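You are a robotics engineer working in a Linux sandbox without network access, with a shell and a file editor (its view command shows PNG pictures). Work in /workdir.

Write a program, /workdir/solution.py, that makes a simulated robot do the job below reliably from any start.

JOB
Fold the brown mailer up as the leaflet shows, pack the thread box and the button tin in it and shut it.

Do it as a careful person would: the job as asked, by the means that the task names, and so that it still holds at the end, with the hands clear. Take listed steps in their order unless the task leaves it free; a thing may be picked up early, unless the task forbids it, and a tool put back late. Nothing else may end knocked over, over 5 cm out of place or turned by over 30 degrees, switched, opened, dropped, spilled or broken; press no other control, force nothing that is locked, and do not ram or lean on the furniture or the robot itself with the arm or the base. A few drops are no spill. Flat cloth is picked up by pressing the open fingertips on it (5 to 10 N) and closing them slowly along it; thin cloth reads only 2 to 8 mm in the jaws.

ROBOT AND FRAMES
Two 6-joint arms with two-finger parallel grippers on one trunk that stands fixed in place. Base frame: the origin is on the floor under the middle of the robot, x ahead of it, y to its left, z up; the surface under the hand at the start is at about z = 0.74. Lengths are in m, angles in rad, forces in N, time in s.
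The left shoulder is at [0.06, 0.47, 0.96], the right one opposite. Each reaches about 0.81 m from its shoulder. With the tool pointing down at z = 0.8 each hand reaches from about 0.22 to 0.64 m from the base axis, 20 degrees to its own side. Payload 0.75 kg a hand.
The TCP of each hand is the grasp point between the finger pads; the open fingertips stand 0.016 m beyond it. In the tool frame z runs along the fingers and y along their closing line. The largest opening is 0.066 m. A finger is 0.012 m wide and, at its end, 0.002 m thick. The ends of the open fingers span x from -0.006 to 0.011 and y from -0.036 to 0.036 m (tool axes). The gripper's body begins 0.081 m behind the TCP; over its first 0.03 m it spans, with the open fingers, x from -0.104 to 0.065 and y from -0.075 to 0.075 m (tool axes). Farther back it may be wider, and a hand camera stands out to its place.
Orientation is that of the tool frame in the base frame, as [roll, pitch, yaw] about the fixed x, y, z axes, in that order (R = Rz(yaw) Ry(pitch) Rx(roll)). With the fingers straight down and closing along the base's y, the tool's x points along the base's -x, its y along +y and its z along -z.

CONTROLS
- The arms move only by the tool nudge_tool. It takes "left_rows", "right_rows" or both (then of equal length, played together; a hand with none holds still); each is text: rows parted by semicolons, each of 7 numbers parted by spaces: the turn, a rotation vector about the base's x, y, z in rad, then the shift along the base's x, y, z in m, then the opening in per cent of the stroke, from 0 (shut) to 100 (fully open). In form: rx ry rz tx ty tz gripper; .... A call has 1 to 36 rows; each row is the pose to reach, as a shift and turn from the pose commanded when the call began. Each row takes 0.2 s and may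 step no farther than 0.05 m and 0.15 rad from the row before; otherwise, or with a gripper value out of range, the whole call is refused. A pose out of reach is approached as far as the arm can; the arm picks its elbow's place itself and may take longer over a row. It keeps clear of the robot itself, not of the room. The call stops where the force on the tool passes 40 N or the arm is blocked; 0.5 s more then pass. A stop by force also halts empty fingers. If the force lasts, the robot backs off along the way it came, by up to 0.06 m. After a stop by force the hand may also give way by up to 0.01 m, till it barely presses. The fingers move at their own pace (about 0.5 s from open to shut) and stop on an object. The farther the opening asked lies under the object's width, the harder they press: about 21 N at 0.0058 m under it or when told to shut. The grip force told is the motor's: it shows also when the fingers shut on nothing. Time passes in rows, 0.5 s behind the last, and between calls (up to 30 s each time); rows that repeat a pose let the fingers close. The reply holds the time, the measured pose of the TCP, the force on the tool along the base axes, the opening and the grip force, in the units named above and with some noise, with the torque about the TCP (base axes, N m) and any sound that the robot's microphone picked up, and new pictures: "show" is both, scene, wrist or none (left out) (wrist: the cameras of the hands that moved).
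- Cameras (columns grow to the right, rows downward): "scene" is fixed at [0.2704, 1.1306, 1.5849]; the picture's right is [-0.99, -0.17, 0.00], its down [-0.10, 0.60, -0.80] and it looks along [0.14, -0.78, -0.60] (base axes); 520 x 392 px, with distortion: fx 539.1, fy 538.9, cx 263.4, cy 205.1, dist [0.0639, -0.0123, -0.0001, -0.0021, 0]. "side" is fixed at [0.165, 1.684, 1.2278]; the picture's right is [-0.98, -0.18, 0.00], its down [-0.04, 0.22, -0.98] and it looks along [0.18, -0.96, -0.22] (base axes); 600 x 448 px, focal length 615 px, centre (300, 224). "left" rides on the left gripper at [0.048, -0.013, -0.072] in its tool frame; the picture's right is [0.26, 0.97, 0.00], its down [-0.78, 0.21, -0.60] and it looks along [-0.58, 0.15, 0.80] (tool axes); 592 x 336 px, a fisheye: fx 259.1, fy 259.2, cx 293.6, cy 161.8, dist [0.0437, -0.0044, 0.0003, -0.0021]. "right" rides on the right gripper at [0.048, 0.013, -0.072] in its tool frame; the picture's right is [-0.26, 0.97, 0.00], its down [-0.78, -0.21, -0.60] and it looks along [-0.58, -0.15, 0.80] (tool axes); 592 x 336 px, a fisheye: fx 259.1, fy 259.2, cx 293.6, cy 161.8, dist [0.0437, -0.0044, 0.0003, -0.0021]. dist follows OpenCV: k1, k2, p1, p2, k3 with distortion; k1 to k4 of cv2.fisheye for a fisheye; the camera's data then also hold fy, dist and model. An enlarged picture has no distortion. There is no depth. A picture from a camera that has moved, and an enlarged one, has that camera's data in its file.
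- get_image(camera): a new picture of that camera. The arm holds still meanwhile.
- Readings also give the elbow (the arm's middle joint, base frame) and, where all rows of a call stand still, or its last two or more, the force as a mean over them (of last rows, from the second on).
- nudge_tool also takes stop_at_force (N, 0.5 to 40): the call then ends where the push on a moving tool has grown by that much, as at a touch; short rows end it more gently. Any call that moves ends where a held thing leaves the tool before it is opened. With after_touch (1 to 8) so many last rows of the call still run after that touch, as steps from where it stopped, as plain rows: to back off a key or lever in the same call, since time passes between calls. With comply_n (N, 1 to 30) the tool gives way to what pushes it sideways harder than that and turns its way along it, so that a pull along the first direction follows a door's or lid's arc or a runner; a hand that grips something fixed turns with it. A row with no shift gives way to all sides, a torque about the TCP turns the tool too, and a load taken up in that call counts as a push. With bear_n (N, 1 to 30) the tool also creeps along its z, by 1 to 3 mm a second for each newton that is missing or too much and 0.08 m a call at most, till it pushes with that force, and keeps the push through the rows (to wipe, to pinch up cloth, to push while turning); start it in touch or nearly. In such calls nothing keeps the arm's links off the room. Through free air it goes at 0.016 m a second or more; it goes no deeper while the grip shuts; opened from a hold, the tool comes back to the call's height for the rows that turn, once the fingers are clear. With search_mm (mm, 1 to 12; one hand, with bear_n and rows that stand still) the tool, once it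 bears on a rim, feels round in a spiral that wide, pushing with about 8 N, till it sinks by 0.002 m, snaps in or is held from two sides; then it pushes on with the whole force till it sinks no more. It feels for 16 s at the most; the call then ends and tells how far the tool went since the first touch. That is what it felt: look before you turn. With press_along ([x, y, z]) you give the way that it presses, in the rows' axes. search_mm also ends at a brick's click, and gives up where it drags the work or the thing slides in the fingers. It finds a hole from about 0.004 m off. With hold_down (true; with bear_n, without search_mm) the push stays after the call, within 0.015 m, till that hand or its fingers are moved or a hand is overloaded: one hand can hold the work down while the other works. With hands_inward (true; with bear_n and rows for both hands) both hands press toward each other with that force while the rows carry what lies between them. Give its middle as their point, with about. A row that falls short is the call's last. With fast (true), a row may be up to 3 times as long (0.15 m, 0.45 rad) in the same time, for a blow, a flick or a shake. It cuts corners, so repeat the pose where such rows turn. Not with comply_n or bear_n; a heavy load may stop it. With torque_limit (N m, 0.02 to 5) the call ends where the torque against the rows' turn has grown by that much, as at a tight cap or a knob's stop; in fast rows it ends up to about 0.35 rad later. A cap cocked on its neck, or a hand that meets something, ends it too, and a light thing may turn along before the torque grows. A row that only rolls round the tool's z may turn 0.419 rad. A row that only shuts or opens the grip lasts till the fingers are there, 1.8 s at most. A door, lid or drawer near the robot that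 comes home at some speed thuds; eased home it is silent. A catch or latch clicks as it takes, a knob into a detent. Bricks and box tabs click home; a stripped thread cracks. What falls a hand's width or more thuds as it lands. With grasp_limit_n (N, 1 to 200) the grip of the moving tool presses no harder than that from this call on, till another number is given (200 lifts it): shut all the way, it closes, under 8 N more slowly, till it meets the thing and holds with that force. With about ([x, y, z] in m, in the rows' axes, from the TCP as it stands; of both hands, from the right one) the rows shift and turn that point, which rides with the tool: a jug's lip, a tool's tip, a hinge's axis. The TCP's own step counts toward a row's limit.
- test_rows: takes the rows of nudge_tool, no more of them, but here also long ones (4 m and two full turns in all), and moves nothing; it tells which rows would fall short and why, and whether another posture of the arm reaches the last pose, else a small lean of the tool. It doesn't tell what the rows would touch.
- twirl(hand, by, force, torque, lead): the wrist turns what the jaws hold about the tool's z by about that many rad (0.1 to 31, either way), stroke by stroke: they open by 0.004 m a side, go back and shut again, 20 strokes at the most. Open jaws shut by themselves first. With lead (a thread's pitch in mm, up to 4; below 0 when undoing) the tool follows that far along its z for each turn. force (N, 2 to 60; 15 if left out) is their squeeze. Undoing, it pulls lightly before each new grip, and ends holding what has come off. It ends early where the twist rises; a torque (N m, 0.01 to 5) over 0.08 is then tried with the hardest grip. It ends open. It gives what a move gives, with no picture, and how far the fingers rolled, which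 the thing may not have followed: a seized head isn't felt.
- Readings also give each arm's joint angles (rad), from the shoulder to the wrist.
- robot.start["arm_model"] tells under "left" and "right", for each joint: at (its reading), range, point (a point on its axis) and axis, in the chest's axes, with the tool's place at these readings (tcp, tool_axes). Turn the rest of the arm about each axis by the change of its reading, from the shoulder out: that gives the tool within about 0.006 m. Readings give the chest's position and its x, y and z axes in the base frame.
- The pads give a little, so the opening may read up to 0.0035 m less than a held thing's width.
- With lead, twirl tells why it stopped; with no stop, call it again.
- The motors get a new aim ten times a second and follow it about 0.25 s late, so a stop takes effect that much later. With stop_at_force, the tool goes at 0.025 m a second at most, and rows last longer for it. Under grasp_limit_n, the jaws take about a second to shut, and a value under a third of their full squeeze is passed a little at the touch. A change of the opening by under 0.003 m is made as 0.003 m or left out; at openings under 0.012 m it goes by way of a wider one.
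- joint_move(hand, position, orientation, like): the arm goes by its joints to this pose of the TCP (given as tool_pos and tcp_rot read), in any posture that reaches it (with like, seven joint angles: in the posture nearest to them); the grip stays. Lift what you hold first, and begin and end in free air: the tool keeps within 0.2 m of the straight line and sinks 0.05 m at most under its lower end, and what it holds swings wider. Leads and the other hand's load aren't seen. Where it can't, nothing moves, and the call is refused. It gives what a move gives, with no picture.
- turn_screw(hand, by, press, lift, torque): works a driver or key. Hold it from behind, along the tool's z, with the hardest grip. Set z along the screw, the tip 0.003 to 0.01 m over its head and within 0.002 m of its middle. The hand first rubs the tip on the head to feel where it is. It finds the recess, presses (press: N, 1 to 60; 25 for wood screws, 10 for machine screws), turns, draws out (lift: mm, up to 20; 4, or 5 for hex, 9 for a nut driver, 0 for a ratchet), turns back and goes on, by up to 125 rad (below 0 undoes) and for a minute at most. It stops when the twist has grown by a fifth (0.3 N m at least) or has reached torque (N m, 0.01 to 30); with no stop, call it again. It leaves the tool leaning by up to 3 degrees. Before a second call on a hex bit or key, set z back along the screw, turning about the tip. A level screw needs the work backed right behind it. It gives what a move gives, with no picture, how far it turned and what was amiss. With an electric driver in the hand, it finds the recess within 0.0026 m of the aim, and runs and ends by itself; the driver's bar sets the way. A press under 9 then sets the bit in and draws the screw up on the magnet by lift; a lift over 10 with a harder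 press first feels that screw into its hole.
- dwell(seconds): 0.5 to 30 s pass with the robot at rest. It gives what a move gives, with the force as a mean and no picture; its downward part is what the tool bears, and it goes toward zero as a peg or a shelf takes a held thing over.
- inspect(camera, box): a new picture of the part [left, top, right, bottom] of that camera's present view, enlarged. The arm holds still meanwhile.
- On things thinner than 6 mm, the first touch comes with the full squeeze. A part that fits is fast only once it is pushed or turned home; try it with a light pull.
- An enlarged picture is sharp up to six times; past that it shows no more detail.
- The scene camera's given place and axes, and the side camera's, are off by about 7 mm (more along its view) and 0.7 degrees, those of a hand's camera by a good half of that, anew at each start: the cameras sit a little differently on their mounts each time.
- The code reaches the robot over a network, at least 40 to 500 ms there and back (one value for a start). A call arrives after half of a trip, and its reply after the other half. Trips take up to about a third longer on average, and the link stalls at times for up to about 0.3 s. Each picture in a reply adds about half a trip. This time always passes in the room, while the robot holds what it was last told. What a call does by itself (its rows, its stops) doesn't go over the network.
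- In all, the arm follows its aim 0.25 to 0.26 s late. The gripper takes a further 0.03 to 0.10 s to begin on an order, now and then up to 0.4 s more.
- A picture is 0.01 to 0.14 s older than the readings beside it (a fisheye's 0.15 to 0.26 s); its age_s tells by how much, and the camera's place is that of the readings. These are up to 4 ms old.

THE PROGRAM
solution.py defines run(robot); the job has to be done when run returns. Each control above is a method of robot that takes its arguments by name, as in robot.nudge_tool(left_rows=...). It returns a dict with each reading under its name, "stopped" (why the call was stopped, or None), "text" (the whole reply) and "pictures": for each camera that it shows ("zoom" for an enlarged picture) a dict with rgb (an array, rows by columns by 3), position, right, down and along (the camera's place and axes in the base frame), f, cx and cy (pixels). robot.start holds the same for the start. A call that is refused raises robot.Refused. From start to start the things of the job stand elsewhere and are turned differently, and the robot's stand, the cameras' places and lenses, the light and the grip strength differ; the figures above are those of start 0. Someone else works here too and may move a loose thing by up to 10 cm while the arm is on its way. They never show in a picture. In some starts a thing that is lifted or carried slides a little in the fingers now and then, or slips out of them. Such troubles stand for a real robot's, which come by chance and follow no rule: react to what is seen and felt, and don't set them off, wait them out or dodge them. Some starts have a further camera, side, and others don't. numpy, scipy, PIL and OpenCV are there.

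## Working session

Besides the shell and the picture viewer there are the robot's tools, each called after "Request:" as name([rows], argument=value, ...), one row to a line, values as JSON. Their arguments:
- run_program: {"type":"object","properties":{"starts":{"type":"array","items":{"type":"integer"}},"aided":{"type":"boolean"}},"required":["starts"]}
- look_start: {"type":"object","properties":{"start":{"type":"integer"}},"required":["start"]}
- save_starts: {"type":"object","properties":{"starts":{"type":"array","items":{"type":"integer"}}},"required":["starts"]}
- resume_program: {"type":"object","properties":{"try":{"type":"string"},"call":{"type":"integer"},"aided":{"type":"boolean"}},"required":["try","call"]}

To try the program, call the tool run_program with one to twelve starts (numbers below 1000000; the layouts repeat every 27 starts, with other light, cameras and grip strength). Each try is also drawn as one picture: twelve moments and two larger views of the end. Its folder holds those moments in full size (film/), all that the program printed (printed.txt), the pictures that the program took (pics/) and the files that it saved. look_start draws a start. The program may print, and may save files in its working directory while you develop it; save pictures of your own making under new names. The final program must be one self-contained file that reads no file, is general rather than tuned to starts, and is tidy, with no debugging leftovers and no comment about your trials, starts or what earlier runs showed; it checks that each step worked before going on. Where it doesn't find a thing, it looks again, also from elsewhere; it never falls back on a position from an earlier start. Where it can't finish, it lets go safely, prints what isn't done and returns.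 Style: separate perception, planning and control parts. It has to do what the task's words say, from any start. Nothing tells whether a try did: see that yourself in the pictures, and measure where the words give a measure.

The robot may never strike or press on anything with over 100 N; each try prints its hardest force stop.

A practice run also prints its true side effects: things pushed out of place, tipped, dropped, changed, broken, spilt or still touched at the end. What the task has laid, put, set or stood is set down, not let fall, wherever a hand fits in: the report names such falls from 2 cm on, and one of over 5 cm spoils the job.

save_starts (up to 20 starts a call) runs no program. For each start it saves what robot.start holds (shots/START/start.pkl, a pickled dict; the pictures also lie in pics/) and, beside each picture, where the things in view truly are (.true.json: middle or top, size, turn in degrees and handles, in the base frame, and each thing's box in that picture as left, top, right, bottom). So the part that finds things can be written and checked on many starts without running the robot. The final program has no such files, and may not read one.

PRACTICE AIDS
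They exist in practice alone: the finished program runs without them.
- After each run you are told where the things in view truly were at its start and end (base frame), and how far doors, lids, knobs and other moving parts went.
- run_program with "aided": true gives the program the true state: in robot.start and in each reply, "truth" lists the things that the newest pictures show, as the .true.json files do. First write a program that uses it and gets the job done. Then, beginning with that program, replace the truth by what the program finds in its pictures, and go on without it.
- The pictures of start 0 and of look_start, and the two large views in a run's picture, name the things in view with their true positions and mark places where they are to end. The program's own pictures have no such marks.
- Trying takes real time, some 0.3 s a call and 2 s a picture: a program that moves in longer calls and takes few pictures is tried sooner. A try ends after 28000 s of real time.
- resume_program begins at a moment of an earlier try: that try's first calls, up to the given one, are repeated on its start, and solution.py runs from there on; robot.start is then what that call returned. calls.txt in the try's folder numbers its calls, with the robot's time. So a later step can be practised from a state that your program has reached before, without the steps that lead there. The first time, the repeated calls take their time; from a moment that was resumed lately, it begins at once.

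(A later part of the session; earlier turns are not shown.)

Request:
run_program(starts=[327,328,330,332,333,334,337,339,340,341,343,345], aided=true)

```text
start 327: the program ran to its end; ended at 900 s after 481 calls; force stops 0; side effects: none; picture: runs/087_start327/film.png
truly, at the start (base frame, m): brown mailer middle [0.373, 0.159, 0.741], turned -85.0 degrees; thread box middle [0.475, -0.242, 0.753], turned 131.0 degrees; brown mailer inside top [0.377, 0.16, 0.743], turned -85.0 degrees; button tin middle [0.535, -0.183, 0.752], turned 145.0 degrees; brown mailer back wall middle [0.454, 0.167, 0.741], turned to -0.0 degrees (shut 90.0, open 0.0); brown mailer front wall middle [0.292, 0.152, 0.741], turned to 0.0 degrees (shut 90.0, open 0.0); brown mailer left outer wall middle [0.362, 0.277, 0.741], turned to -0.0 degrees (shut 90.0, open 0.0); brown mailer left back ear middle [0.442, 0.274, 0.741], turned to 0.0 degrees (shut 90.0, open 0.0); brown mailer left front ear middle [0.284, 0.259, 0.741], turned to -0.0 degrees (shut 90.0, open 0.0); brown mailer right outer wall middle [0.384, 0.042, 0.741], turned to -0.0 degrees (shut 90.0, open 0.0); brown mailer right back ear middle [0.462, 0.06, 0.741], turned to 0.0 degrees (shut 90.0, open 0.0); brown mailer left wall top middle [0.359, 0.31, 0.741], turned to -0.0 degrees (shut 90.0, open 0.0); brown mailer right front ear middle [0.304, 0.045, 0.741], turned to -0.0 degrees (shut 90.0, open 0.0); brown mailer lid middle [0.533, 0.174, 0.741], turned to -0.0 degrees (shut 90.0, open 0.0); brown mailer right wall top middle [0.387, 0.009, 0.741], turned to -0.0 degrees (shut 90.0, open 0.0); brown mailer left inner wall middle [0.356, 0.341, 0.741], turned to -0.0 degrees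 (shut 90.0, open 0.0)
truly, at the end (base frame, m): brown mailer middle [0.344, 0.088, 0.741], turned -86.0 degrees; thread box middle [0.347, 0.134, 0.752], turned 173.0 degrees; brown mailer inside top [0.348, 0.088, 0.743], turned -86.0 degrees; button tin middle [0.347, 0.064, 0.751], turned 149.0 degrees; brown mailer left wall top middle [0.339, 0.173, 0.8], turned to 93.2 degrees (shut 90.0, open 0.0); brown mailer left outer wall middle [0.338, 0.176, 0.771], turned to 89.5 degrees (shut 90.0, open 0.0); brown mailer left lid wing middle [0.34, 0.165, 0.777], turned to 89.0 degrees (shut 90.0, open 0.0); brown mailer left back ear middle [0.367, 0.175, 0.769], turned to 89.5 degrees (shut 90.0, open 0.0); brown mailer left inner wall middle [0.339, 0.169, 0.771], turned to 86.1 degrees (shut 90.0, open 0.0); brown mailer left front ear middle [0.309, 0.171, 0.77], turned to 89.4 degrees (shut 90.0, open 0.0); brown mailer lid middle [0.344, 0.088, 0.798], turned to 91.4 degrees (shut 90.0, open 0.0); goods tray middle [0.503, -0.214, 0.746], turned 135.0 degrees; brown mailer back wall middle [0.395, 0.091, 0.771], turned to 91.3 degrees (shut 90.0, open 0.0); brown mailer tuck flap middle [0.295, 0.085, 0.77], turned to 88.2 degrees (shut 90.0, open 0.0); brown mailer front wall middle [0.292, 0.084, 0.771], turned to 89.1 degrees (shut 90.0, open 0.0); brown mailer right wall top middle [0.35, 0.003, 0.8], turned to 94.1 degrees (shut 90.0, open 0.0)
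truly, parts that move: brown mailer back wall turns from 90 (shut) to 0 (open) degrees: -0 at the start, -0 to 152.4 on the way, 91.3 at the end; brown mailer front wall turns from 90 (shut) to 0 (open) degrees: 0 at the start, 0 to 144.4 on the way, 89.1 at the end; brown mailer left outer wall turns from 90 (shut) to 0 (open) degrees: -0 at the start, -0 to 90.4 on the way, 89.5 at the end; brown mailer left back ear turns from 90 (shut) to 0 (open) degrees: 0 at the start, -44.1 to 155.5 on the way, 89.5 at the end; brown mailer left front ear turns from 90 (shut) to 0 (open) degrees: -0 at the start, -17.3 to 160.4 on the way, 89.4 at the end; brown mailer right outer wall turns from 90 (shut) to 0 (open) degrees: -0 at the start, -0 to 90.4 on the way, 89.6 at the end; brown mailer right back ear turns from 90 (shut) to 0 (open) degrees: 0 at the start, -44.1 to 156.9 on the way, 89.5 at the end; brown mailer left wall top turns from 90 (shut) to 0 (open) degrees: -0 at the start, -0 to 98.4 on the way, 93.2 at the end
step 20 DONE

start 328: the program ran to its end; ended at 1090 s after 534 calls; force stops 0; side effects: none; picture: runs/087_start328/film.png
truly, at the start (base frame, m): brown mailer middle [0.24, 0.123, 0.741], turned -111.0 degrees; thread box middle [0.361, -0.181, 0.753], turned -95.0 degrees; brown mailer inside top [0.244, 0.122, 0.743], turned -111.0 degrees; button tin middle [0.276, -0.179, 0.752], turned -81.0 degrees; goods tray middle [0.321, -0.18, 0.746], turned -91.0 degrees; brown mailer right lid wing middle [0.356, -0.025, 0.741], turned to 0.0 degrees (shut 90.0, open 0.0); brown mailer right back ear middle [0.277, -0.005, 0.741], turned to 0.0 degrees (shut 90.0, open 0.0); brown mailer back wall middle [0.316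, 0.095, 0.741], turned to -0.0 degrees (shut 90.0, open 0.0); brown mailer left back ear middle [0.352, 0.196, 0.741], turned to 0.0 degrees (shut 90.0, open 0.0); brown mailer lid middle [0.39, 0.067, 0.741], turned to -0.0 degrees (shut 90.0, open 0.0); brown mailer left lid wing middle [0.425, 0.159, 0.741], turned to 0.0 degrees (shut 90.0, open 0.0); brown mailer right inner wall middle [0.176, -0.048, 0.741], turned to -0.0 degrees (shut 90.0, open 0.0); brown mailer right wall top middle [0.187, -0.018, 0.741], turned to -0.0 degrees (shut 90.0, open 0.0); brown mailer left outer wall middle [0.281, 0.234, 0.741], turned to -0.0 degrees (shut 90.0, open 0.0); brown mailer right outer wall middle [0.199, 0.013, 0.741], turned to -0.0 degrees (shut 90.0, open 0.0); brown mailer left wall top middle [0.293, 0.264, 0.741], turned to -0.0 degrees (shut 90.0, open 0.0)
truly, at the end (base frame, m): brown mailer middle [0.344, 0.099, 0.741], turned -90.0 degrees; thread box middle [0.349, 0.141, 0.752], turned 166.0 degrees; brown mailer inside top [0.348, 0.099, 0.743], turned -90.0 degrees; button tin middle [0.345, 0.073, 0.751], turned 156.0 degrees; brown mailer left wall top middle [0.344, 0.184, 0.801], turned to 83.5 degrees (shut 90.0, open 0.0); brown mailer left outer wall middle [0.344, 0.187, 0.771], turned to 89.6 degrees (shut 90.0, open 0.0); brown mailer left lid wing middle [0.345, 0.176, 0.777], turned to 89.0 degrees (shut 90.0, open 0.0); brown mailer left inner wall middle [0.344, 0.18, 0.773], turned to 95.8 degrees (shut 90.0, open 0.0); brown mailer left front ear middle [0.315, 0.184, 0.77], turned to 89.4 degrees (shut 90.0, open 0.0); brown mailer left back ear middle [0.373, 0.184, 0.769], turned to 89.5 degrees (shut 90.0, open 0.0); goods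 tray middle [0.321, -0.18, 0.746], turned -91.0 degrees; brown mailer lid middle [0.344, 0.099, 0.798], turned to 91.4 degrees (shut 90.0, open 0.0); brown mailer back wall middle [0.395, 0.098, 0.771], turned to 91.3 degrees (shut 90.0, open 0.0); brown mailer front wall middle [0.292, 0.099, 0.771], turned to 89.1 degrees (shut 90.0, open 0.0); brown mailer tuck flap middle [0.295, 0.099, 0.77], turned to 88.2 degrees (shut 90.0, open 0.0); yellow t-shirt middle [0.583, -0.451, 0.772], its own corners (two of the hem, then the upper outer ends) [[0.504, -0.455, 0.741], [0.576, -0.447, 0.741], [0.632, -0.549, 0.741], [0.528, -0.374, 0.741]], the middle of its top edge [0.667, -0.473, 0.745], 21% lying open
truly, parts that move: brown mailer right lid wing turns from 90 (shut) to 0 (open) degrees: 0 at the start, -5.7 to 151.4 on the way, 89 at the end; brown mailer right back ear turns from 90 (shut) to 0 (open) degrees: 0 at the start, -33.2 to 154.9 on the way, 89.5 at the end; brown mailer back wall turns from 90 (shut) to 0 (open) degrees: -0 at the start, -0 to 149.7 on the way, 91.3 at the end; brown mailer left back ear turns from 90 (shut) to 0 (open) degrees: 0 at the start, -33.2 to 157.6 on the way, 89.5 at the end; brown mailer lid turns from 90 (shut) to 0 (open) degrees: -0 at the start, -2.2 to 91.4 on the way, 91.4 at the end; brown mailer left lid wing turns from 90 (shut) to 0 (open) degrees: 0 at the start, 0 to 147.2 on the way, 89 at the end; brown mailer right inner wall turns from 90 (shut) to 0 (open) degrees: -0 at the start, -0 to 110.2 on the way, 94.4 at the end; brown mailer right wall top turns from 90 (shut) to 0 (open) degrees: -0 at the start, -0 to 98.3 on the way, 84.9 at the end
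step 20 DONE

start 330: the program ran to its end; ended at 988 s after 472 calls; force stops 0; side effects: none; picture: runs/087_start330/film.png
truly, at the start (base frame, m): brown mailer middle [0.298, 0.063, 0.741], turned -105.0 degrees; thread box middle [0.328, -0.286, 0.753], turned 20.0 degrees; brown mailer inside top [0.302, 0.062, 0.743], turned -105.0 degrees; button tin middle [0.363, -0.364, 0.752], turned 34.0 degrees; brown mailer back wall middle [0.377, 0.042, 0.741], turned to -0.0 degrees (shut 90.0, open 0.0); brown mailer right back ear middle [0.347, -0.062, 0.741], turned to 0.0 degrees (shut 90.0, open 0.0); brown mailer lid middle [0.453, 0.021, 0.741], turned to -0.0 degrees (shut 90.0, open 0.0); brown mailer left back ear middle [0.403, 0.146, 0.741], turned to 0.0 degrees (shut 90.0, open 0.0); brown mailer right outer wall middle [0.267, -0.051, 0.741], turned to -0.0 degrees (shut 90.0, open 0.0); brown mailer right lid wing middle [0.428, -0.074, 0.741], turned to 0.0 degrees (shut 90.0, open 0.0); brown mailer front wall middle [0.22, 0.084, 0.741], turned to 0.0 degrees (shut 90.0, open 0.0); brown mailer left outer wall middle [0.329, 0.177, 0.741], turned to -0.0 degrees (shut 90.0, open 0.0); brown mailer left lid wing middle [0.479, 0.116, 0.741], turned to 0.0 degrees (shut 90.0, open 0.0); brown mailer right wall top middle [0.259, -0.083, 0.741], turned to -0.0 degrees (shut 90.0, open 0.0); brown mailer right front ear middle [0.193, -0.02, 0.741], turned to -0.0 degrees (shut 90.0, open 0.0); brown mailer left wall top middle [0.338, 0.209, 0.741], turned to -0.0 degrees (shut 90.0, open 0.0)
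truly, at the end (base frame, m): brown mailer middle [0.339, 0.082, 0.741], turned -89.0 degrees; thread box middle [0.344, 0.127, 0.752], turned 169.0 degrees; brown mailer inside top [0.343, 0.082, 0.743], turned -89.0 degrees; button tin middle [0.346, 0.06, 0.751], turned -26.0 degrees; brown mailer left wall top middle [0.338, 0.167, 0.8], turned to 93.1 degrees (shut 90.0, open 0.0); goods tray middle [0.344, -0.323, 0.746], turned 24.0 degrees; brown mailer left outer wall middle [0.338, 0.17, 0.771], turned to 89.5 degrees (shut 90.0, open 0.0); brown mailer left lid wing middle [0.339, 0.159, 0.777], turned to 89.0 degrees (shut 90.0, open 0.0); brown mailer left inner wall middle [0.338, 0.163, 0.771], turned to 86.2 degrees (shut 90.0, open 0.0); brown mailer left back ear middle [0.367, 0.167, 0.769], turned to 89.5 degrees (shut 90.0, open 0.0); brown mailer left front ear middle [0.309, 0.166, 0.77], turned to 89.4 degrees (shut 90.0, open 0.0); brown mailer lid middle [0.34, 0.082, 0.798], turned to 91.4 degrees (shut 90.0, open 0.0); brown mailer back wall middle [0.39, 0.082, 0.771], turned to 91.3 degrees (shut 90.0, open 0.0); brown mailer front wall middle [0.288, 0.081, 0.771], turned to 89.1 degrees (shut 90.0, open 0.0); brown mailer tuck flap middle [0.291, 0.081, 0.77], turned to 88.2 degrees (shut 90.0, open 0.0); brown mailer right wall top middle [0.341, -0.004, 0.8], turned to 91.7 degrees (shut 90.0, open 0.0)
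truly, parts that move: brown mailer back wall turns from 90 (shut) to 0 (open) degrees: -0 at the start, -0 to 150 on the way, 91.3 at the end; brown mailer right back ear turns from 90 (shut) to 0 (open) degrees: 0 at the start, -34.6 to 156.6 on the way, 89.5 at the end; brown mailer lid turns from 90 (shut) to 0 (open) degrees: -0 at the start, -2.1 to 91.4 on the way, 91.4 at the end; brown mailer left back ear turns from 90 (shut) to 0 (open) degrees: 0 at the start, -34.6 to 159 on the way, 89.5 at the end; brown mailer right outer wall turns from 90 (shut) to 0 (open) degrees: -0 at the start, -0 to 90.4 on the way, 89.5 at the end; brown mailer right lid wing turns from 90 (shut) to 0 (open) degrees: 0 at the start, -8.4 to 149.6 on the way, 89 at the end; brown mailer front wall turns from 90 (shut) to 0 (open) degrees: 0 at the start, 0 to 146.2 on the way, 89.1 at the end; brown mailer left outer wall turns from 90 (shut) to 0 (open) degrees: -0 at the start, -0 to 90.5 on the way, 89.5 at the end
step 20 DONE

start 332: the program ran to its end; ended at 1031 s after 538 calls; force stops 0; side effects: none; picture: runs/087_start332/film.png
truly, at the start (base frame, m): brown mailer middle [0.404, 0.17, 0.741], turned -85.0 degrees; thread box middle [0.561, -0.13, 0.753], turned -106.0 degrees; brown mailer inside top [0.408, 0.171, 0.743], turned -85.0 degrees; button tin middle [0.478, -0.113, 0.752], turned -92.0 degrees; brown mailer front wall middle [0.324, 0.163, 0.741], turned to 0.0 degrees (shut 90.0, open 0.0); brown mailer left front ear middle [0.315, 0.27, 0.741], turned to -0.0 degrees (shut 90.0, open 0.0); brown mailer left outer wall middle [0.393, 0.288, 0.741], turned to -0.0 degrees (shut 90.0, open 0.0); brown mailer back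 wall middle [0.485, 0.178, 0.741], turned to -0.0 degrees (shut 90.0, open 0.0); brown mailer left wall top middle [0.39, 0.32, 0.741], turned to -0.0 degrees (shut 90.0, open 0.0); brown mailer left back ear middle [0.473, 0.285, 0.741], turned to 0.0 degrees (shut 90.0, open 0.0); brown mailer left inner wall middle [0.387, 0.352, 0.741], turned to -0.0 degrees (shut 90.0, open 0.0); brown mailer right front ear middle [0.335, 0.056, 0.741], turned to -0.0 degrees (shut 90.0, open 0.0); brown mailer right outer wall middle [0.415, 0.053, 0.741], turned to -0.0 degrees (shut 90.0, open 0.0); brown mailer right back ear middle [0.493, 0.071, 0.741], turned to 0.0 degrees (shut 90.0, open 0.0); brown mailer right wall top middle [0.418, 0.02, 0.741], turned to -0.0 degrees (shut 90.0, open 0.0); brown mailer lid middle [0.564, 0.185, 0.741], turned to -0.0 degrees (shut 90.0, open 0.0)
truly, at the end (base frame, m): brown mailer middle [0.355, 0.086, 0.741], turned -87.0 degrees; thread box middle [0.358, 0.131, 0.752], turned 171.0 degrees; brown mailer inside top [0.359, 0.086, 0.743], turned -87.0 degrees; button tin middle [0.361, 0.063, 0.751], turned -146.0 degrees; brown mailer left wall top middle [0.35, 0.171, 0.801], turned to 89.9 degrees (shut 90.0, open 0.0); brown mailer left outer wall middle [0.35, 0.175, 0.771], turned to 89.5 degrees (shut 90.0, open 0.0); brown mailer left lid wing middle [0.352, 0.163, 0.777], turned to 89.8 degrees (shut 90.0, open 0.0); brown mailer left inner wall middle [0.35, 0.167, 0.772], turned to 89.4 degrees (shut 90.0, open 0.0); brown mailer left back ear middle [0.378, 0.173, 0.769], turned to 89.5 degrees (shut 90.0, open 0.0); brown mailer left front ear middle [0.321, 0.17, 0.77], turned to 89.4 degrees (shut 90.0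, open 0.0); brown mailer lid middle [0.355, 0.086, 0.798], turned to 91.4 degrees (shut 90.0, open 0.0); brown mailer back wall middle [0.406, 0.089, 0.771], turned to 91.3 degrees (shut 90.0, open 0.0); brown mailer front wall middle [0.303, 0.083, 0.771], turned to 89.1 degrees (shut 90.0, open 0.0); brown mailer tuck flap middle [0.306, 0.083, 0.77], turned to 88.2 degrees (shut 90.0, open 0.0); goods tray middle [0.519, -0.12, 0.746], turned -103.0 degrees; brown mailer right wall top middle [0.36, 0.001, 0.801], turned to 81.9 degrees (shut 90.0, open 0.0)
truly, parts that move: brown mailer front wall turns from 90 (shut) to 0 (open) degrees: 0 at the start, 0 to 145.1 on the way, 89.1 at the end; brown mailer left front ear turns from 90 (shut) to 0 (open) degrees: -0 at the start, -19 to 162.2 on the way, 89.4 at the end; brown mailer left outer wall turns from 90 (shut) to 0 (open) degrees: -0 at the start, -0 to 90.5 on the way, 89.5 at the end; brown mailer back wall turns from 90 (shut) to 0 (open) degrees: -0 at the start, -0 to 149.6 on the way, 91.3 at the end; brown mailer left wall top turns from 90 (shut) to 0 (open) degrees: -0 at the start, -0 to 98.2 on the way, 89.9 at the end; brown mailer left back ear turns from 90 (shut) to 0 (open) degrees: 0 at the start, -32.7 to 155.4 on the way, 89.5 at the end; brown mailer left inner wall turns from 90 (shut) to 0 (open) degrees: -0 at the start, -0 to 112.1 on the way, 89.4 at the end; brown mailer right front ear turns from 90 (shut) to 0 (open) degrees: -0 at the start, -19 to 134 on the way, 89.4 at the end
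step 20 DONE

start 333: the program ran to its end; ended at 985 s after 477 calls; force stops 0; side effects: none; picture: runs/087_start333/film.png
truly, at the start (base frame, m): brown mailer middle [0.309, 0.092, 0.741], turned -107.0 degrees; thread box middle [0.452, -0.267, 0.753], turned -15.0 degrees; brown mailer inside top [0.312, 0.091, 0.743], turned -107.0 degrees; button tin middle [0.436, -0.351, 0.752], turned -1.0 degrees; brown mailer back wall middle [0.386, 0.068, 0.741], turned to -0.0 degrees (shut 90.0, open 0.0); brown mailer right back ear middle [0.353, -0.034, 0.741], turned to 0.0 degrees (shut 90.0, open 0.0); brown mailer right outer wall middle [0.274, -0.02, 0.741], turned to -0.0 degrees (shut 90.0, open 0.0); brown mailer lid middle [0.462, 0.045, 0.741], turned to -0.0 degrees (shut 90.0, open 0.0); brown mailer front wall middle [0.231, 0.116, 0.741], turned to 0.0 degrees (shut 90.0, open 0.0); brown mailer left back ear middle [0.416, 0.172, 0.741], turned to 0.0 degrees (shut 90.0, open 0.0); brown mailer right wall top middle [0.264, -0.052, 0.741], turned to -0.0 degrees (shut 90.0, open 0.0); brown mailer left outer wall middle [0.343, 0.205, 0.741], turned to -0.0 degrees (shut 90.0, open 0.0); brown mailer right lid wing middle [0.433, -0.049, 0.741], turned to 0.0 degrees (shut 90.0, open 0.0); brown mailer right front ear middle [0.201, 0.013, 0.741], turned to -0.0 degrees (shut 90.0, open 0.0); brown mailer left lid wing middle [0.491, 0.139, 0.741], turned to 0.0 degrees (shut 90.0, open 0.0); brown mailer right inner wall middle [0.254, -0.082, 0.741], turned to -0.0 degrees (shut 90.0, open 0.0)
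truly, at the end (base frame, m): brown mailer middle [0.347, 0.089, 0.741], turned -88.0 degrees; thread box middle [0.35, 0.133, 0.752], turned -8.0 degrees; brown mailer inside top [0.351, 0.089, 0.743], turned -88.0 degrees; button tin middle [0.351, 0.07, 0.751], turned -56.0 degrees; brown mailer left wall top middle [0.344, 0.174, 0.801], turned to 90.1 degrees (shut 90.0, open 0.0); brown mailer left outer wall middle [0.344, 0.177, 0.771], turned to 89.5 degrees (shut 90.0, open 0.0); brown mailer left lid wing middle [0.345, 0.166, 0.777], turned to 89.0 degrees (shut 90.0, open 0.0); brown mailer left inner wall middle [0.344, 0.17, 0.772], turned to 89.2 degrees (shut 90.0, open 0.0); goods tray middle [0.445, -0.306, 0.746], turned -11.0 degrees; brown mailer left back ear middle [0.372, 0.175, 0.769], turned to 89.5 degrees (shut 90.0, open 0.0); brown mailer left front ear middle [0.315, 0.173, 0.77], turned to 89.4 degrees (shut 90.0, open 0.0); brown mailer lid middle [0.347, 0.089, 0.798], turned to 91.4 degrees (shut 90.0, open 0.0); brown mailer back wall middle [0.398, 0.09, 0.771], turned to 91.3 degrees (shut 90.0, open 0.0); brown mailer front wall middle [0.295, 0.087, 0.771], turned to 89.1 degrees (shut 90.0, open 0.0); brown mailer tuck flap middle [0.298, 0.087, 0.77], turned to 88.2 degrees (shut 90.0, open 0.0); brown mailer right wall top middle [0.349, 0.004, 0.801], turned to 86.0 degrees (shut 90.0, open 0.0)
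truly, parts that move: brown mailer back wall turns from 90 (shut) to 0 (open) degrees: -0 at the start, -0 to 150.8 on the way, 91.3 at the end; brown mailer right back ear turns from 90 (shut) to 0 (open) degrees: 0 at the start, -37.8 to 159.4 on the way, 89.5 at the end; brown mailer right outer wall turns from 90 (shut) to 0 (open) degrees: -0 at the start, -0 to 90.4 on the way, 89.5 at the end; brown mailer lid turns from 90 (shut) to 0 (open) degrees: -0 at the start, -2.9 to 91.4 on the way, 91.4 at the end; brown mailer front wall turns from 90 (shut) to 0 (open) degrees: 0 at the start, 0 to 146.1 on the way, 89.1 at the end; brown mailer left back ear turns from 90 (shut) to 0 (open) degrees: 0 at the start, -37.8 to 156.6 on the way, 89.5 at the end; brown mailer right wall top turns from 90 (shut) to 0 (open) degrees: -0 at the start, -0.1 to 98.2 on the way, 86 at the end; brown mailer left outer wall turns from 90 (shut) to 0 (open) degrees: -0 at the start, -0 to 90.4 on the way, 89.5 at the end
step 20 DONE

start 334: the program ran to its end; ended at 1074 s after 507 calls; force stops 0; side effects: none; picture: runs/087_start334/film.png
truly, at the start (base frame, m): brown mailer middle [0.298, 0.212, 0.741], turned -72.0 degrees; thread box middle [0.484, -0.131, 0.753], turned -102.0 degrees; brown mailer inside top [0.301, 0.214, 0.743], turned -72.0 degrees; button tin middle [0.4, -0.12, 0.752], turned -88.0 degrees; brown mailer left lid wing middle [0.419, 0.357, 0.741], turned to 0.0 degrees (shut 90.0, open 0.0); brown mailer left back ear middle [0.339, 0.34, 0.741], turned to 0.0 degrees (shut 90.0, open 0.0); brown mailer lid middle [0.45, 0.263, 0.741], turned to -0.0 degrees (shut 90.0, open 0.0); brown mailer tuck flap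 middle [0.522, 0.287, 0.741], turned to -0.0 degrees (shut 90.0, open 0.0); brown mailer back wall middle [0.375, 0.238, 0.741], turned to -0.0 degrees (shut 90.0, open 0.0); brown mailer left outer wall middle [0.26, 0.324, 0.741], turned to -0.0 degrees (shut 90.0, open 0.0); brown mailer left wall top middle [0.25, 0.356, 0.741], turned to -0.0 degrees (shut 90.0, open 0.0); brown mailer left inner wall middle [0.24, 0.386, 0.741], turned to -0.0 degrees (shut 90.0, open 0.0); brown mailer right lid wing middle [0.481, 0.17, 0.741], turned to 0.0 degrees (shut 90.0, open 0.0); brown mailer right back ear middle [0.407, 0.136, 0.741], turned to 0.0 degrees (shut 90.0, open 0.0); brown mailer left front ear middle [0.188, 0.289, 0.741], turned to -0.0 degrees (shut 90.0, open 0.0); brown mailer right inner wall middle [0.355, 0.039, 0.741], turned to -0.0 degrees (shut 90.0, open 0.0)
truly, at the end (base frame, m): brown mailer middle [0.347, 0.097, 0.741], turned -90.0 degrees; thread box middle [0.352, 0.143, 0.752], turned 170.0 degrees; brown mailer inside top [0.351, 0.097, 0.743], turned -90.0 degrees; button tin middle [0.355, 0.076, 0.751], turned -118.0 degrees; brown mailer left wall top middle [0.347, 0.182, 0.801], turned to 86.5 degrees (shut 90.0, open 0.0); brown mailer left outer wall middle [0.347, 0.185, 0.771], turned to 89.5 degrees (shut 90.0, open 0.0); brown mailer left lid wing middle [0.348, 0.174, 0.777], turned to 89.0 degrees (shut 90.0, open 0.0); brown mailer left inner wall middle [0.347, 0.178, 0.772], turned to 92.8 degrees (shut 90.0, open 0.0); brown mailer left front ear middle [0.317, 0.182, 0.77], turned to 89.4 degrees (shut 90.0, open 0.0); brown mailer left back ear middle [0.375, 0.182, 0.769], turned to 89.5 degrees (shut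 90.0, open 0.0); brown mailer lid middle [0.347, 0.097, 0.798], turned to 91.4 degrees (shut 90.0, open 0.0); brown mailer front wall middle [0.295, 0.096, 0.771], turned to 89.1 degrees (shut 90.0, open 0.0); brown mailer tuck flap middle [0.298, 0.096, 0.77], turned to 88.2 degrees (shut 90.0, open 0.0); brown mailer back wall middle [0.398, 0.097, 0.771], turned to 91.3 degrees (shut 90.0, open 0.0); goods tray middle [0.443, -0.127, 0.746], turned -98.0 degrees; yellow t-shirt middle [0.633, -0.401, 0.772], its own corners (two of the hem, then the upper outer ends) [[0.554, -0.405, 0.741], [0.626, -0.397, 0.741], [0.682, -0.499, 0.741], [0.578, -0.324, 0.741]], the middle of its top edge [0.717, -0.423, 0.745], 21% lying open
truly, parts that move: brown mailer left lid wing turns from 90 (shut) to 0 (open) degrees: 0 at the start, -0.9 to 147.4 on the way, 89 at the end; brown mailer left back ear turns from 90 (shut) to 0 (open) degrees: 0 at the start, -44 to 156.4 on the way, 89.5 at the end; brown mailer lid turns from 90 (shut) to 0 (open) degrees: -0 at the start, -2.1 to 91.4 on the way, 91.4 at the end; brown mailer tuck flap turns from 90 (shut) to 0 (open) degrees: -0 at the start, -0.7 to 117.3 on the way, 88.2 at the end; brown mailer back wall turns from 90 (shut) to 0 (open) degrees: -0 at the start, -0 to 152.4 on the way, 91.3 at the end; brown mailer left outer wall turns from 90 (shut) to 0 (open) degrees: -0 at the start, -0 to 90.5 on the way, 89.5 at the end; brown mailer left wall top turns from 90 (shut) to 0 (open) degrees: -0 at the start, -0 to 98.8 on the way, 86.5 at the end; brown mailer left inner wall turns from 90 (shut) to 0 (open) degrees: -0 at the start, -0.1 to 110.7 on the way, 92.8 at the end
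step 20 DONE

start 337: the program ran to its end; ended at 1058 s after 481 calls; force stops 0; side effects: none; picture: runs/087_start337/film.png
truly, at the start (base frame, m): brown mailer middle [0.349, 0.144, 0.741], turned -69.0 degrees; thread box middle [0.458, -0.201, 0.753], turned -135.0 degrees; brown mailer inside top [0.353, 0.145, 0.743], turned -69.0 degrees; button tin middle [0.393, -0.146, 0.752], turned -121.0 degrees; goods tray middle [0.427, -0.175, 0.746], turned -131.0 degrees; brown mailer right inner wall middle [0.415, -0.027, 0.741], turned to -0.0 degrees (shut 90.0, open 0.0); brown mailer front wall middle [0.274, 0.115, 0.741], turned to 0.0 degrees (shut 90.0, open 0.0); brown mailer right front ear middle [0.314, 0.015, 0.741], turned to -0.0 degrees (shut 90.0, open 0.0); brown mailer right wall top middle [0.404, 0.003, 0.741], turned to -0.0 degrees (shut 90.0, open 0.0); brown mailer right outer wall middle [0.392, 0.034, 0.741], turned to -0.0 degrees (shut 90.0, open 0.0); brown mailer left front ear middle [0.236, 0.216, 0.741], turned to -0.0 degrees (shut 90.0, open 0.0); brown mailer left outer wall middle [0.307, 0.254, 0.741], turned to -0.0 degrees (shut 90.0, open 0.0); brown mailer back wall middle [0.425, 0.173, 0.741], turned to -0.0 degrees (shut 90.0, open 0.0); brown mailer left wall top middle [0.295, 0.285, 0.741], turned to -0.0 degrees (shut 90.0, open 0.0); brown mailer left back ear middle [0.385, 0.273, 0.741], turned to 0.0 degrees (shut 90.0, open 0.0); brown mailer right back ear middle [0.462, 0.072, 0.741], turned to 0.0 degrees (shut 90.0, open 0.0)
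truly, at the end (base frame, m): brown mailer middle [0.346, 0.082, 0.741], turned -90.0 degrees; thread box middle [0.352, 0.128, 0.752], turned -9.0 degrees; brown mailer inside top [0.35, 0.082, 0.743], turned -90.0 degrees; button tin middle [0.348, 0.06, 0.751], turned -121.0 degrees; brown mailer left wall top middle [0.345, 0.167, 0.8], turned to 94.1 degrees (shut 90.0, open 0.0); brown mailer left outer wall middle [0.345, 0.17, 0.771], turned to 89.6 degrees (shut 90.0, open 0.0); brown mailer left lid wing middle [0.347, 0.159, 0.777], turned to 89.0 degrees (shut 90.0, open 0.0); brown mailer left inner wall middle [0.345, 0.163, 0.771], turned to 85.2 degrees (shut 90.0, open 0.0); brown mailer left back ear middle [0.374, 0.167, 0.769], turned to 89.5 degrees (shut 90.0, open 0.0); brown mailer left front ear middle [0.316, 0.167, 0.77], turned to 89.5 degrees (shut 90.0, open 0.0); goods tray middle [0.427, -0.175, 0.746], turned -131.0 degrees; brown mailer lid middle [0.346, 0.082, 0.798], turned to 91.4 degrees (shut 90.0, open 0.0); brown mailer back wall middle [0.397, 0.082, 0.771], turned to 91.3 degrees (shut 90.0, open 0.0); brown mailer front wall middle [0.294, 0.081, 0.771], turned to 89.2 degrees (shut 90.0, open 0.0); brown mailer tuck flap middle [0.297, 0.081, 0.77], turned to 88.2 degrees (shut 90.0, open 0.0); brown mailer right wall top middle [0.347, -0.004, 0.801], turned to 84.4 degrees (shut 90.0, open 0.0)
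truly, parts that move: brown mailer right inner wall turns from 90 (shut) to 0 (open) degrees: -0 at the start, -0 to 111.9 on the way, 94.9 at the end; brown mailer front wall turns from 90 (shut) to 0 (open) degrees: 0 at the start, 0 to 145.1 on the way, 89.2 at the end; brown mailer right front ear turns from 90 (shut) to 0 (open) degrees: -0 at the start, -19.4 to 145.1 on the way, 89.4 at the end; brown mailer right wall top turns from 90 (shut) to 0 (open) degrees: -0 at the start, -0 to 93.1 on the way, 84.4 at the end; brown mailer right outer wall turns from 90 (shut) to 0 (open) degrees: -0 at the start, -0 to 90.4 on the way, 89.6 at the end; brown mailer left front ear turns from 90 (shut) to 0 (open) degrees: -0 at the start, -19.4 to 167.6 on the way, 89.5 at the end; brown mailer left outer wall turns from 90 (shut) to 0 (open) degrees: -0 at the start, -0 to 90.5 on the way, 89.6 at the end; brown mailer back wall turns from 90 (shut) to 0 (open) degrees: -0 at the start, -0 to 150.3 on the way, 91.3 at the end
step 20 DONE

start 339: the program ran to its end; ended at 977 s after 505 calls; force stops 0; side effects: none; picture: runs/087_start339/film.png
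truly, at the start (base frame, m): brown mailer middle [0.375, 0.049, 0.741], turned -102.0 degrees; thread box middle [0.416, -0.223, 0.753], turned 67.0 degrees; brown mailer inside top [0.379, 0.048, 0.743], turned -102.0 degrees; button tin middle [0.497, -0.251, 0.752], turned 81.0 degrees; brown mailer left outer wall middle [0.399, 0.164, 0.741], turned to -0.0 degrees (shut 90.0, open 0.0); brown mailer left wall top middle [0.405, 0.197, 0.741], turned to -0.0 degrees (shut 90.0, open 0.0); brown mailer left front ear middle [0.319, 0.17, 0.741], turned to -0.0 degrees (shut 90.0, open 0.0); brown mailer left back ear middle [0.475, 0.138, 0.741], turned to 0.0 degrees (shut 90.0, open 0.0); brown mailer left inner wall middle [0.412, 0.228, 0.741], turned to -0.0 degrees (shut 90.0, open 0.0); brown mailer right inner wall middle [0.337, -0.13, 0.741], turned to -0.0 degrees (shut 90.0, open 0.0); goods tray middle [0.454, -0.236, 0.746], turned 71.0 degrees; brown mailer right wall top middle [0.344, -0.099, 0.741], turned to -0.0 degrees (shut 90.0, open 0.0); brown mailer front wall middle [0.296, 0.065, 0.741], turned to 0.0 degrees (shut 90.0, open 0.0); brown mailer back wall middle [0.454, 0.032, 0.741], turned to -0.0 degrees (shut 90.0, open 0.0); brown mailer right outer wall middle [0.351, -0.067, 0.741], turned to -0.0 degrees (shut 90.0, open 0.0); brown mailer right back ear middle [0.431, -0.072, 0.741], turned to 0.0 degrees (shut 90.0, open 0.0)
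truly, at the end (base frame, m): brown mailer middle [0.351, 0.085, 0.741], turned -88.0 degrees; thread box middle [0.355, 0.13, 0.752], turned -10.0 degrees; brown mailer inside top [0.355, 0.085, 0.743], turned -88.0 degrees; button tin middle [0.358, 0.062, 0.751], turned 77.0 degrees; brown mailer left wall top middle [0.348, 0.17, 0.8], turned to 92.8 degrees (shut 90.0, open 0.0); brown mailer left outer wall middle [0.348, 0.173, 0.771], turned to 89.5 degrees (shut 90.0, open 0.0); brown mailer left lid wing middle [0.349, 0.162, 0.777], turned to 89.0 degrees (shut 90.0, open 0.0); brown mailer left inner wall middle [0.348, 0.166, 0.772], turned to 86.5 degrees (shut 90.0, open 0.0); brown mailer left back ear middle [0.376, 0.171, 0.769], turned to 89.5 degrees (shut 90.0, open 0.0); brown mailer left front ear middle [0.319, 0.169, 0.77], turned to 89.4 degrees (shut 90.0, open 0.0); goods tray middle [0.456, -0.237, 0.746], turned 70.0 degrees; brown mailer lid middle [0.351, 0.085, 0.798], turned to 91.4 degrees (shut 90.0, open 0.0); brown mailer back wall middle [0.401, 0.086, 0.771], turned to 91.3 degrees (shut 90.0, open 0.0); brown mailer front wall middle [0.299, 0.083, 0.771], turned to 89.1 degrees (shut 90.0, open 0.0); brown mailer tuck flap middle [0.302, 0.083, 0.77], turned to 88.2 degrees (shut 90.0, open 0.0); brown mailer right wall top middle [0.353, 0.0, 0.801], turned to 87.7 degrees (shut 90.0, open 0.0)
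truly, parts that move: brown mailer left outer wall turns from 90 (shut) to 0 (open) degrees: -0 at the start, -0 to 90.5 on the way, 89.5 at the end; brown mailer left wall top turns from 90 (shut) to 0 (open) degrees: -0 at the start, -0 to 98.3 on the way, 92.8 at the end; brown mailer left front ear turns from 90 (shut) to 0 (open) degrees: -0 at the start, -20.7 to 165.9 on the way, 89.4 at the end; brown mailer left back ear turns from 90 (shut) to 0 (open) degrees: 0 at the start, -34.9 to 155.8 on the way, 89.5 at the end; brown mailer left inner wall turns from 90 (shut) to 0 (open) degrees: -0 at the start, -0 to 112 on the way, 86.5 at the end; brown mailer right inner wall turns from 90 (shut) to 0 (open) degrees: -0 at the start, -0 to 111.2 on the way, 91.6 at the end; brown mailer right wall top turns from 90 (shut) to 0 (open) degrees: -0 at the start, -0 to 98.1 on the way, 87.7 at the end; brown mailer front wall turns from 90 (shut) to 0 (open) degrees: 0 at the start, 0 to 145.6 on the way, 89.1 at the end
step 20 DONE

start 340: the program ran to its end; ended at 966 s after 491 calls; force stops 0; side effects: none; picture: runs/087_start340/film.png
truly, at the start (base frame, m): brown mailer middle [0.349, 0.145, 0.741], turned -116.0 degrees; thread box middle [0.386, -0.121, 0.753], turned 24.0 degrees; brown mailer inside top [0.352, 0.143, 0.743], turned -116.0 degrees; button tin middle [0.426, -0.196, 0.752], turned 38.0 degrees; brown mailer left outer wall middle [0.4, 0.252, 0.741], turned to -0.0 degrees (shut 90.0, open 0.0); brown mailer left front ear middle [0.324, 0.276, 0.741], turned to -0.0 degrees (shut 90.0, open 0.0); brown mailer front wall middle [0.276, 0.18, 0.741], turned to 0.0 degrees (shut 90.0, open 0.0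); brown mailer left wall top middle [0.414, 0.281, 0.741], turned to -0.0 degrees (shut 90.0, open 0.0); brown mailer left back ear middle [0.467, 0.208, 0.741], turned to 0.0 degrees (shut 90.0, open 0.0); brown mailer back wall middle [0.422, 0.11, 0.741], turned to -0.0 degrees (shut 90.0, open 0.0); brown mailer left inner wall middle [0.428, 0.31, 0.741], turned to -0.0 degrees (shut 90.0, open 0.0); brown mailer right inner wall middle [0.27, -0.02, 0.741], turned to -0.0 degrees (shut 90.0, open 0.0); brown mailer right wall top middle [0.284, 0.009, 0.741], turned to -0.0 degrees (shut 90.0, open 0.0); brown mailer right outer wall middle [0.298, 0.039, 0.741], turned to -0.0 degrees (shut 90.0, open 0.0); brown mailer left lid wing middle [0.536, 0.164, 0.741], turned to 0.0 degrees (shut 90.0, open 0.0); brown mailer right front ear middle [0.231, 0.083, 0.741], turned to -0.0 degrees (shut 90.0, open 0.0)
truly, at the end (base frame, m): brown mailer middle [0.348, 0.091, 0.741], turned -86.0 degrees; thread box middle [0.351, 0.138, 0.752], turned -6.0 degrees; brown mailer inside top [0.352, 0.091, 0.743], turned -86.0 degrees; button tin middle [0.347, 0.069, 0.751], turned 42.0 degrees; brown mailer left wall top middle [0.343, 0.176, 0.8], turned to 91.8 degrees (shut 90.0, open 0.0); brown mailer left outer wall middle [0.343, 0.18, 0.771], turned to 89.5 degrees (shut 90.0, open 0.0); brown mailer left lid wing middle [0.344, 0.168, 0.777], turned to 89.3 degrees (shut 90.0, open 0.0); brown mailer left inner wall middle [0.343, 0.172, 0.772], turned to 87.5 degrees (shut 90.0, open 0.0); brown mailer left back ear middle [0.371, 0.178, 0.769], turned to 89.5 degrees (shut 90.0, open 0.0); brown mailer left front ear middle [0.313, 0.174, 0.77], turned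 to 89.4 degrees (shut 90.0, open 0.0); brown mailer lid middle [0.349, 0.091, 0.798], turned to 91.4 degrees (shut 90.0, open 0.0); goods tray middle [0.405, -0.157, 0.746], turned 28.0 degrees; brown mailer back wall middle [0.399, 0.094, 0.771], turned to 91.3 degrees (shut 90.0, open 0.0); brown mailer front wall middle [0.296, 0.088, 0.771], turned to 89.2 degrees (shut 90.0, open 0.0); brown mailer tuck flap middle [0.299, 0.088, 0.77], turned to 88.2 degrees (shut 90.0, open 0.0); brown mailer right wall top middle [0.354, 0.006, 0.8], turned to 93.5 degrees (shut 90.0, open 0.0)
truly, parts that move: brown mailer left outer wall turns from 90 (shut) to 0 (open) degrees: -0 at the start, -0 to 90.5 on the way, 89.5 at the end; brown mailer left front ear turns from 90 (shut) to 0 (open) degrees: -0 at the start, -24 to 165.3 on the way, 89.4 at the end; brown mailer front wall turns from 90 (shut) to 0 (open) degrees: 0 at the start, 0 to 146.9 on the way, 89.2 at the end; brown mailer left wall top turns from 90 (shut) to 0 (open) degrees: -0 at the start, -0 to 94.2 on the way, 91.8 at the end; brown mailer left back ear turns from 90 (shut) to 0 (open) degrees: 0 at the start, -38 to 156.1 on the way, 89.5 at the end; brown mailer back wall turns from 90 (shut) to 0 (open) degrees: -0 at the start, -0 to 150.8 on the way, 91.3 at the end; brown mailer left inner wall turns from 90 (shut) to 0 (open) degrees: -0 at the start, -0 to 112.8 on the way, 87.5 at the end; brown mailer right inner wall turns from 90 (shut) to 0 (open) degrees: -0 at the start, -0 to 111.5 on the way, 85.8 at the end
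step 20 DONE

start 341: the program ran to its end; ended at 998 s after 524 calls; force stops 0; side effects: none; picture: runs/087_start341/film.png
truly, at the start (base frame, m): brown mailer middle [0.356, -0.011, 0.741], turned -81.0 degrees; thread box middle [0.467, -0.276, 0.753], turned 23.0 degrees; brown mailer inside top [0.36, -0.011, 0.743], turned -81.0 degrees; button tin middle [0.506, -0.352, 0.752], turned 37.0 degrees; goods tray middle [0.485, -0.311, 0.746], turned 27.0 degrees; brown mailer right inner wall middle [0.384, -0.192, 0.741], turned to -0.0 degrees (shut 90.0, open 0.0); brown mailer left front ear middle [0.261, 0.083, 0.741], turned to -0.0 degrees (shut 90.0, open 0.0); brown mailer front wall middle [0.276, -0.024, 0.741], turned to 0.0 degrees (shut 90.0, open 0.0); brown mailer left outer wall middle [0.338, 0.105, 0.741], turned to -0.0 degrees (shut 90.0, open 0.0); brown mailer left wall top middle [0.333, 0.138, 0.741], turned to -0.0 degrees (shut 90.0, open 0.0); brown mailer right wall top middle [0.379, -0.161, 0.741], turned to -0.0 degrees (shut 90.0, open 0.0); brown mailer left inner wall middle [0.328, 0.169, 0.741], turned to -0.0 degrees (shut 90.0, open 0.0); brown mailer left back ear middle [0.419, 0.107, 0.741], turned to 0.0 degrees (shut 90.0, open 0.0); brown mailer back wall middle [0.436, 0.001, 0.741], turned to -0.0 degrees (shut 90.0, open 0.0); brown mailer right front ear middle [0.294, -0.13, 0.741], turned to -0.0 degrees (shut 90.0, open 0.0); brown mailer right outer wall middle [0.374, -0.128, 0.741], turned to -0.0 degrees (shut 90.0, open 0.0)
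truly, at the end (base frame, m): brown mailer middle [0.342, 0.083, 0.741], turned -87.0 degrees; thread box middle [0.346, 0.13, 0.752], turned 174.0 degrees; brown mailer inside top [0.346, 0.083, 0.743], turned -87.0 degrees; button tin middle [0.347, 0.061, 0.751], turned 7.0 degrees; brown mailer left wall top middle [0.337, 0.168, 0.8], turned to 94.2 degrees (shut 90.0, open 0.0); brown mailer left outer wall middle [0.337, 0.171, 0.771], turned to 89.6 degrees (shut 90.0, open 0.0); brown mailer left lid wing middle [0.339, 0.16, 0.777], turned to 89.0 degrees (shut 90.0, open 0.0); brown mailer left back ear middle [0.366, 0.169, 0.769], turned to 89.5 degrees (shut 90.0, open 0.0); brown mailer left inner wall middle [0.338, 0.164, 0.771], turned to 85.1 degrees (shut 90.0, open 0.0); brown mailer left front ear middle [0.308, 0.166, 0.77], turned to 89.4 degrees (shut 90.0, open 0.0); goods tray middle [0.485, -0.311, 0.746], turned 27.0 degrees; brown mailer lid middle [0.342, 0.083, 0.798], turned to 91.4 degrees (shut 90.0, open 0.0); brown mailer back wall middle [0.393, 0.086, 0.771], turned to 91.3 degrees (shut 90.0, open 0.0); brown mailer tuck flap middle [0.293, 0.08, 0.77], turned to 88.2 degrees (shut 90.0, open 0.0); brown mailer front wall middle [0.29, 0.08, 0.771], turned to 89.1 degrees (shut 90.0, open 0.0); brown mailer right wall top middle [0.347, -0.002, 0.801], turned to 90.2 degrees (shut 90.0, open 0.0)
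truly, parts that move: brown mailer right inner wall turns from 90 (shut) to 0 (open) degrees: -0 at the start, -0 to 112 on the way, 89.1 at the end; brown mailer left front ear turns from 90 (shut) to 0 (open) degrees: -0 at the start, -24.6 to 164 on the way, 89.4 at the end; brown mailer front wall turns from 90 (shut) to 0 (open) degrees: 0 at the start, 0 to 147.1 on the way, 89.1 at the end; brown mailer left outer wall turns from 90 (shut) to 0 (open) degrees: -0 at the start, -0 to 90.5 on the way, 89.6 at the end; brown mailer left wall top turns from 90 (shut) to 0 (open) degrees: -0 at the start, -0.1 to 98.3 on the way, 94.2 at the end; brown mailer right wall top turns from 90 (shut) to 0 (open) degrees: -0 at the start, -0 to 98.1 on the way, 90.2 at the end; brown mailer left inner wall turns from 90 (shut) to 0 (open) degrees: -0 at the start, -0 to 110.2 on the way, 85.1 at the end; brown mailer left back ear turns from 90 (shut) to 0 (open) degrees: 0 at the start, -39.6 to 157.1 on the way, 89.5 at the end
step 20 DONE

start 343: the program ran to its end; ended at 983 s after 508 calls; force stops 0; side effects: none; picture: runs/087_start343/film.png
truly, at the start (base frame, m): brown mailer middle [0.311, 0.051, 0.741], turned -98.0 degrees; thread box middle [0.447, -0.294, 0.753], turned -50.0 degrees; brown mailer inside top [0.315, 0.05, 0.743], turned -98.0 degrees; button tin middle [0.386, -0.353, 0.752], turned -36.0 degrees; goods tray middle [0.418, -0.322, 0.746], turned -46.0 degrees; brown mailer back wall middle [0.392, 0.039, 0.741], turned to -0.0 degrees (shut 90.0, open 0.0); brown mailer right back ear middle [0.375, -0.067, 0.741], turned to 0.0 degrees (shut 90.0, open 0.0); brown mailer right outer wall middle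 [0.295, -0.066, 0.741], turned to -0.0 degrees (shut 90.0, open 0.0); brown mailer right inner wall middle [0.286, -0.13, 0.741], turned to -0.0 degrees (shut 90.0, open 0.0); brown mailer lid middle [0.47, 0.028, 0.741], turned to -0.0 degrees (shut 90.0, open 0.0); brown mailer front wall middle [0.231, 0.062, 0.741], turned to 0.0 degrees (shut 90.0, open 0.0); brown mailer left back ear middle [0.405, 0.146, 0.741], turned to 0.0 degrees (shut 90.0, open 0.0); brown mailer left outer wall middle [0.328, 0.168, 0.741], turned to -0.0 degrees (shut 90.0, open 0.0); brown mailer right wall top middle [0.29, -0.099, 0.741], turned to -0.0 degrees (shut 90.0, open 0.0); brown mailer right lid wing middle [0.457, -0.069, 0.741], turned to 0.0 degrees (shut 90.0, open 0.0); brown mailer right front ear middle [0.218, -0.045, 0.741], turned to -0.0 degrees (shut 90.0, open 0.0)
truly, at the end (base frame, m): brown mailer middle [0.342, 0.092, 0.741], turned -90.0 degrees; thread box middle [0.347, 0.138, 0.752], turned 169.0 degrees; brown mailer inside top [0.346, 0.092, 0.743], turned -90.0 degrees; button tin middle [0.343, 0.065, 0.751], turned -99.0 degrees; brown mailer left wall top middle [0.342, 0.177, 0.801], turned to 84.1 degrees (shut 90.0, open 0.0); goods tray middle [0.418, -0.322, 0.746], turned -46.0 degrees; brown mailer left outer wall middle [0.342, 0.18, 0.771], turned to 89.6 degrees (shut 90.0, open 0.0); brown mailer left lid wing middle [0.343, 0.169, 0.777], turned to 89.0 degrees (shut 90.0, open 0.0); brown mailer left inner wall middle [0.342, 0.173, 0.773], turned to 95.1 degrees (shut 90.0, open 0.0); brown mailer left front ear middle [0.312, 0.177, 0.77], turned to 89.5 degrees (shut 90.0, open 0.0); brown mailer left back ear middle [0.37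, 0.177, 0.769], turned to 89.5 degrees (shut 90.0, open 0.0); brown mailer lid middle [0.342, 0.092, 0.798], turned to 91.4 degrees (shut 90.0, open 0.0); brown mailer back wall middle [0.393, 0.092, 0.771], turned to 91.3 degrees (shut 90.0, open 0.0); brown mailer front wall middle [0.29, 0.092, 0.771], turned to 89.1 degrees (shut 90.0, open 0.0); brown mailer tuck flap middle [0.293, 0.092, 0.77], turned to 88.2 degrees (shut 90.0, open 0.0); brown mailer right wall top middle [0.342, 0.007, 0.8], turned to 92.3 degrees (shut 90.0, open 0.0)
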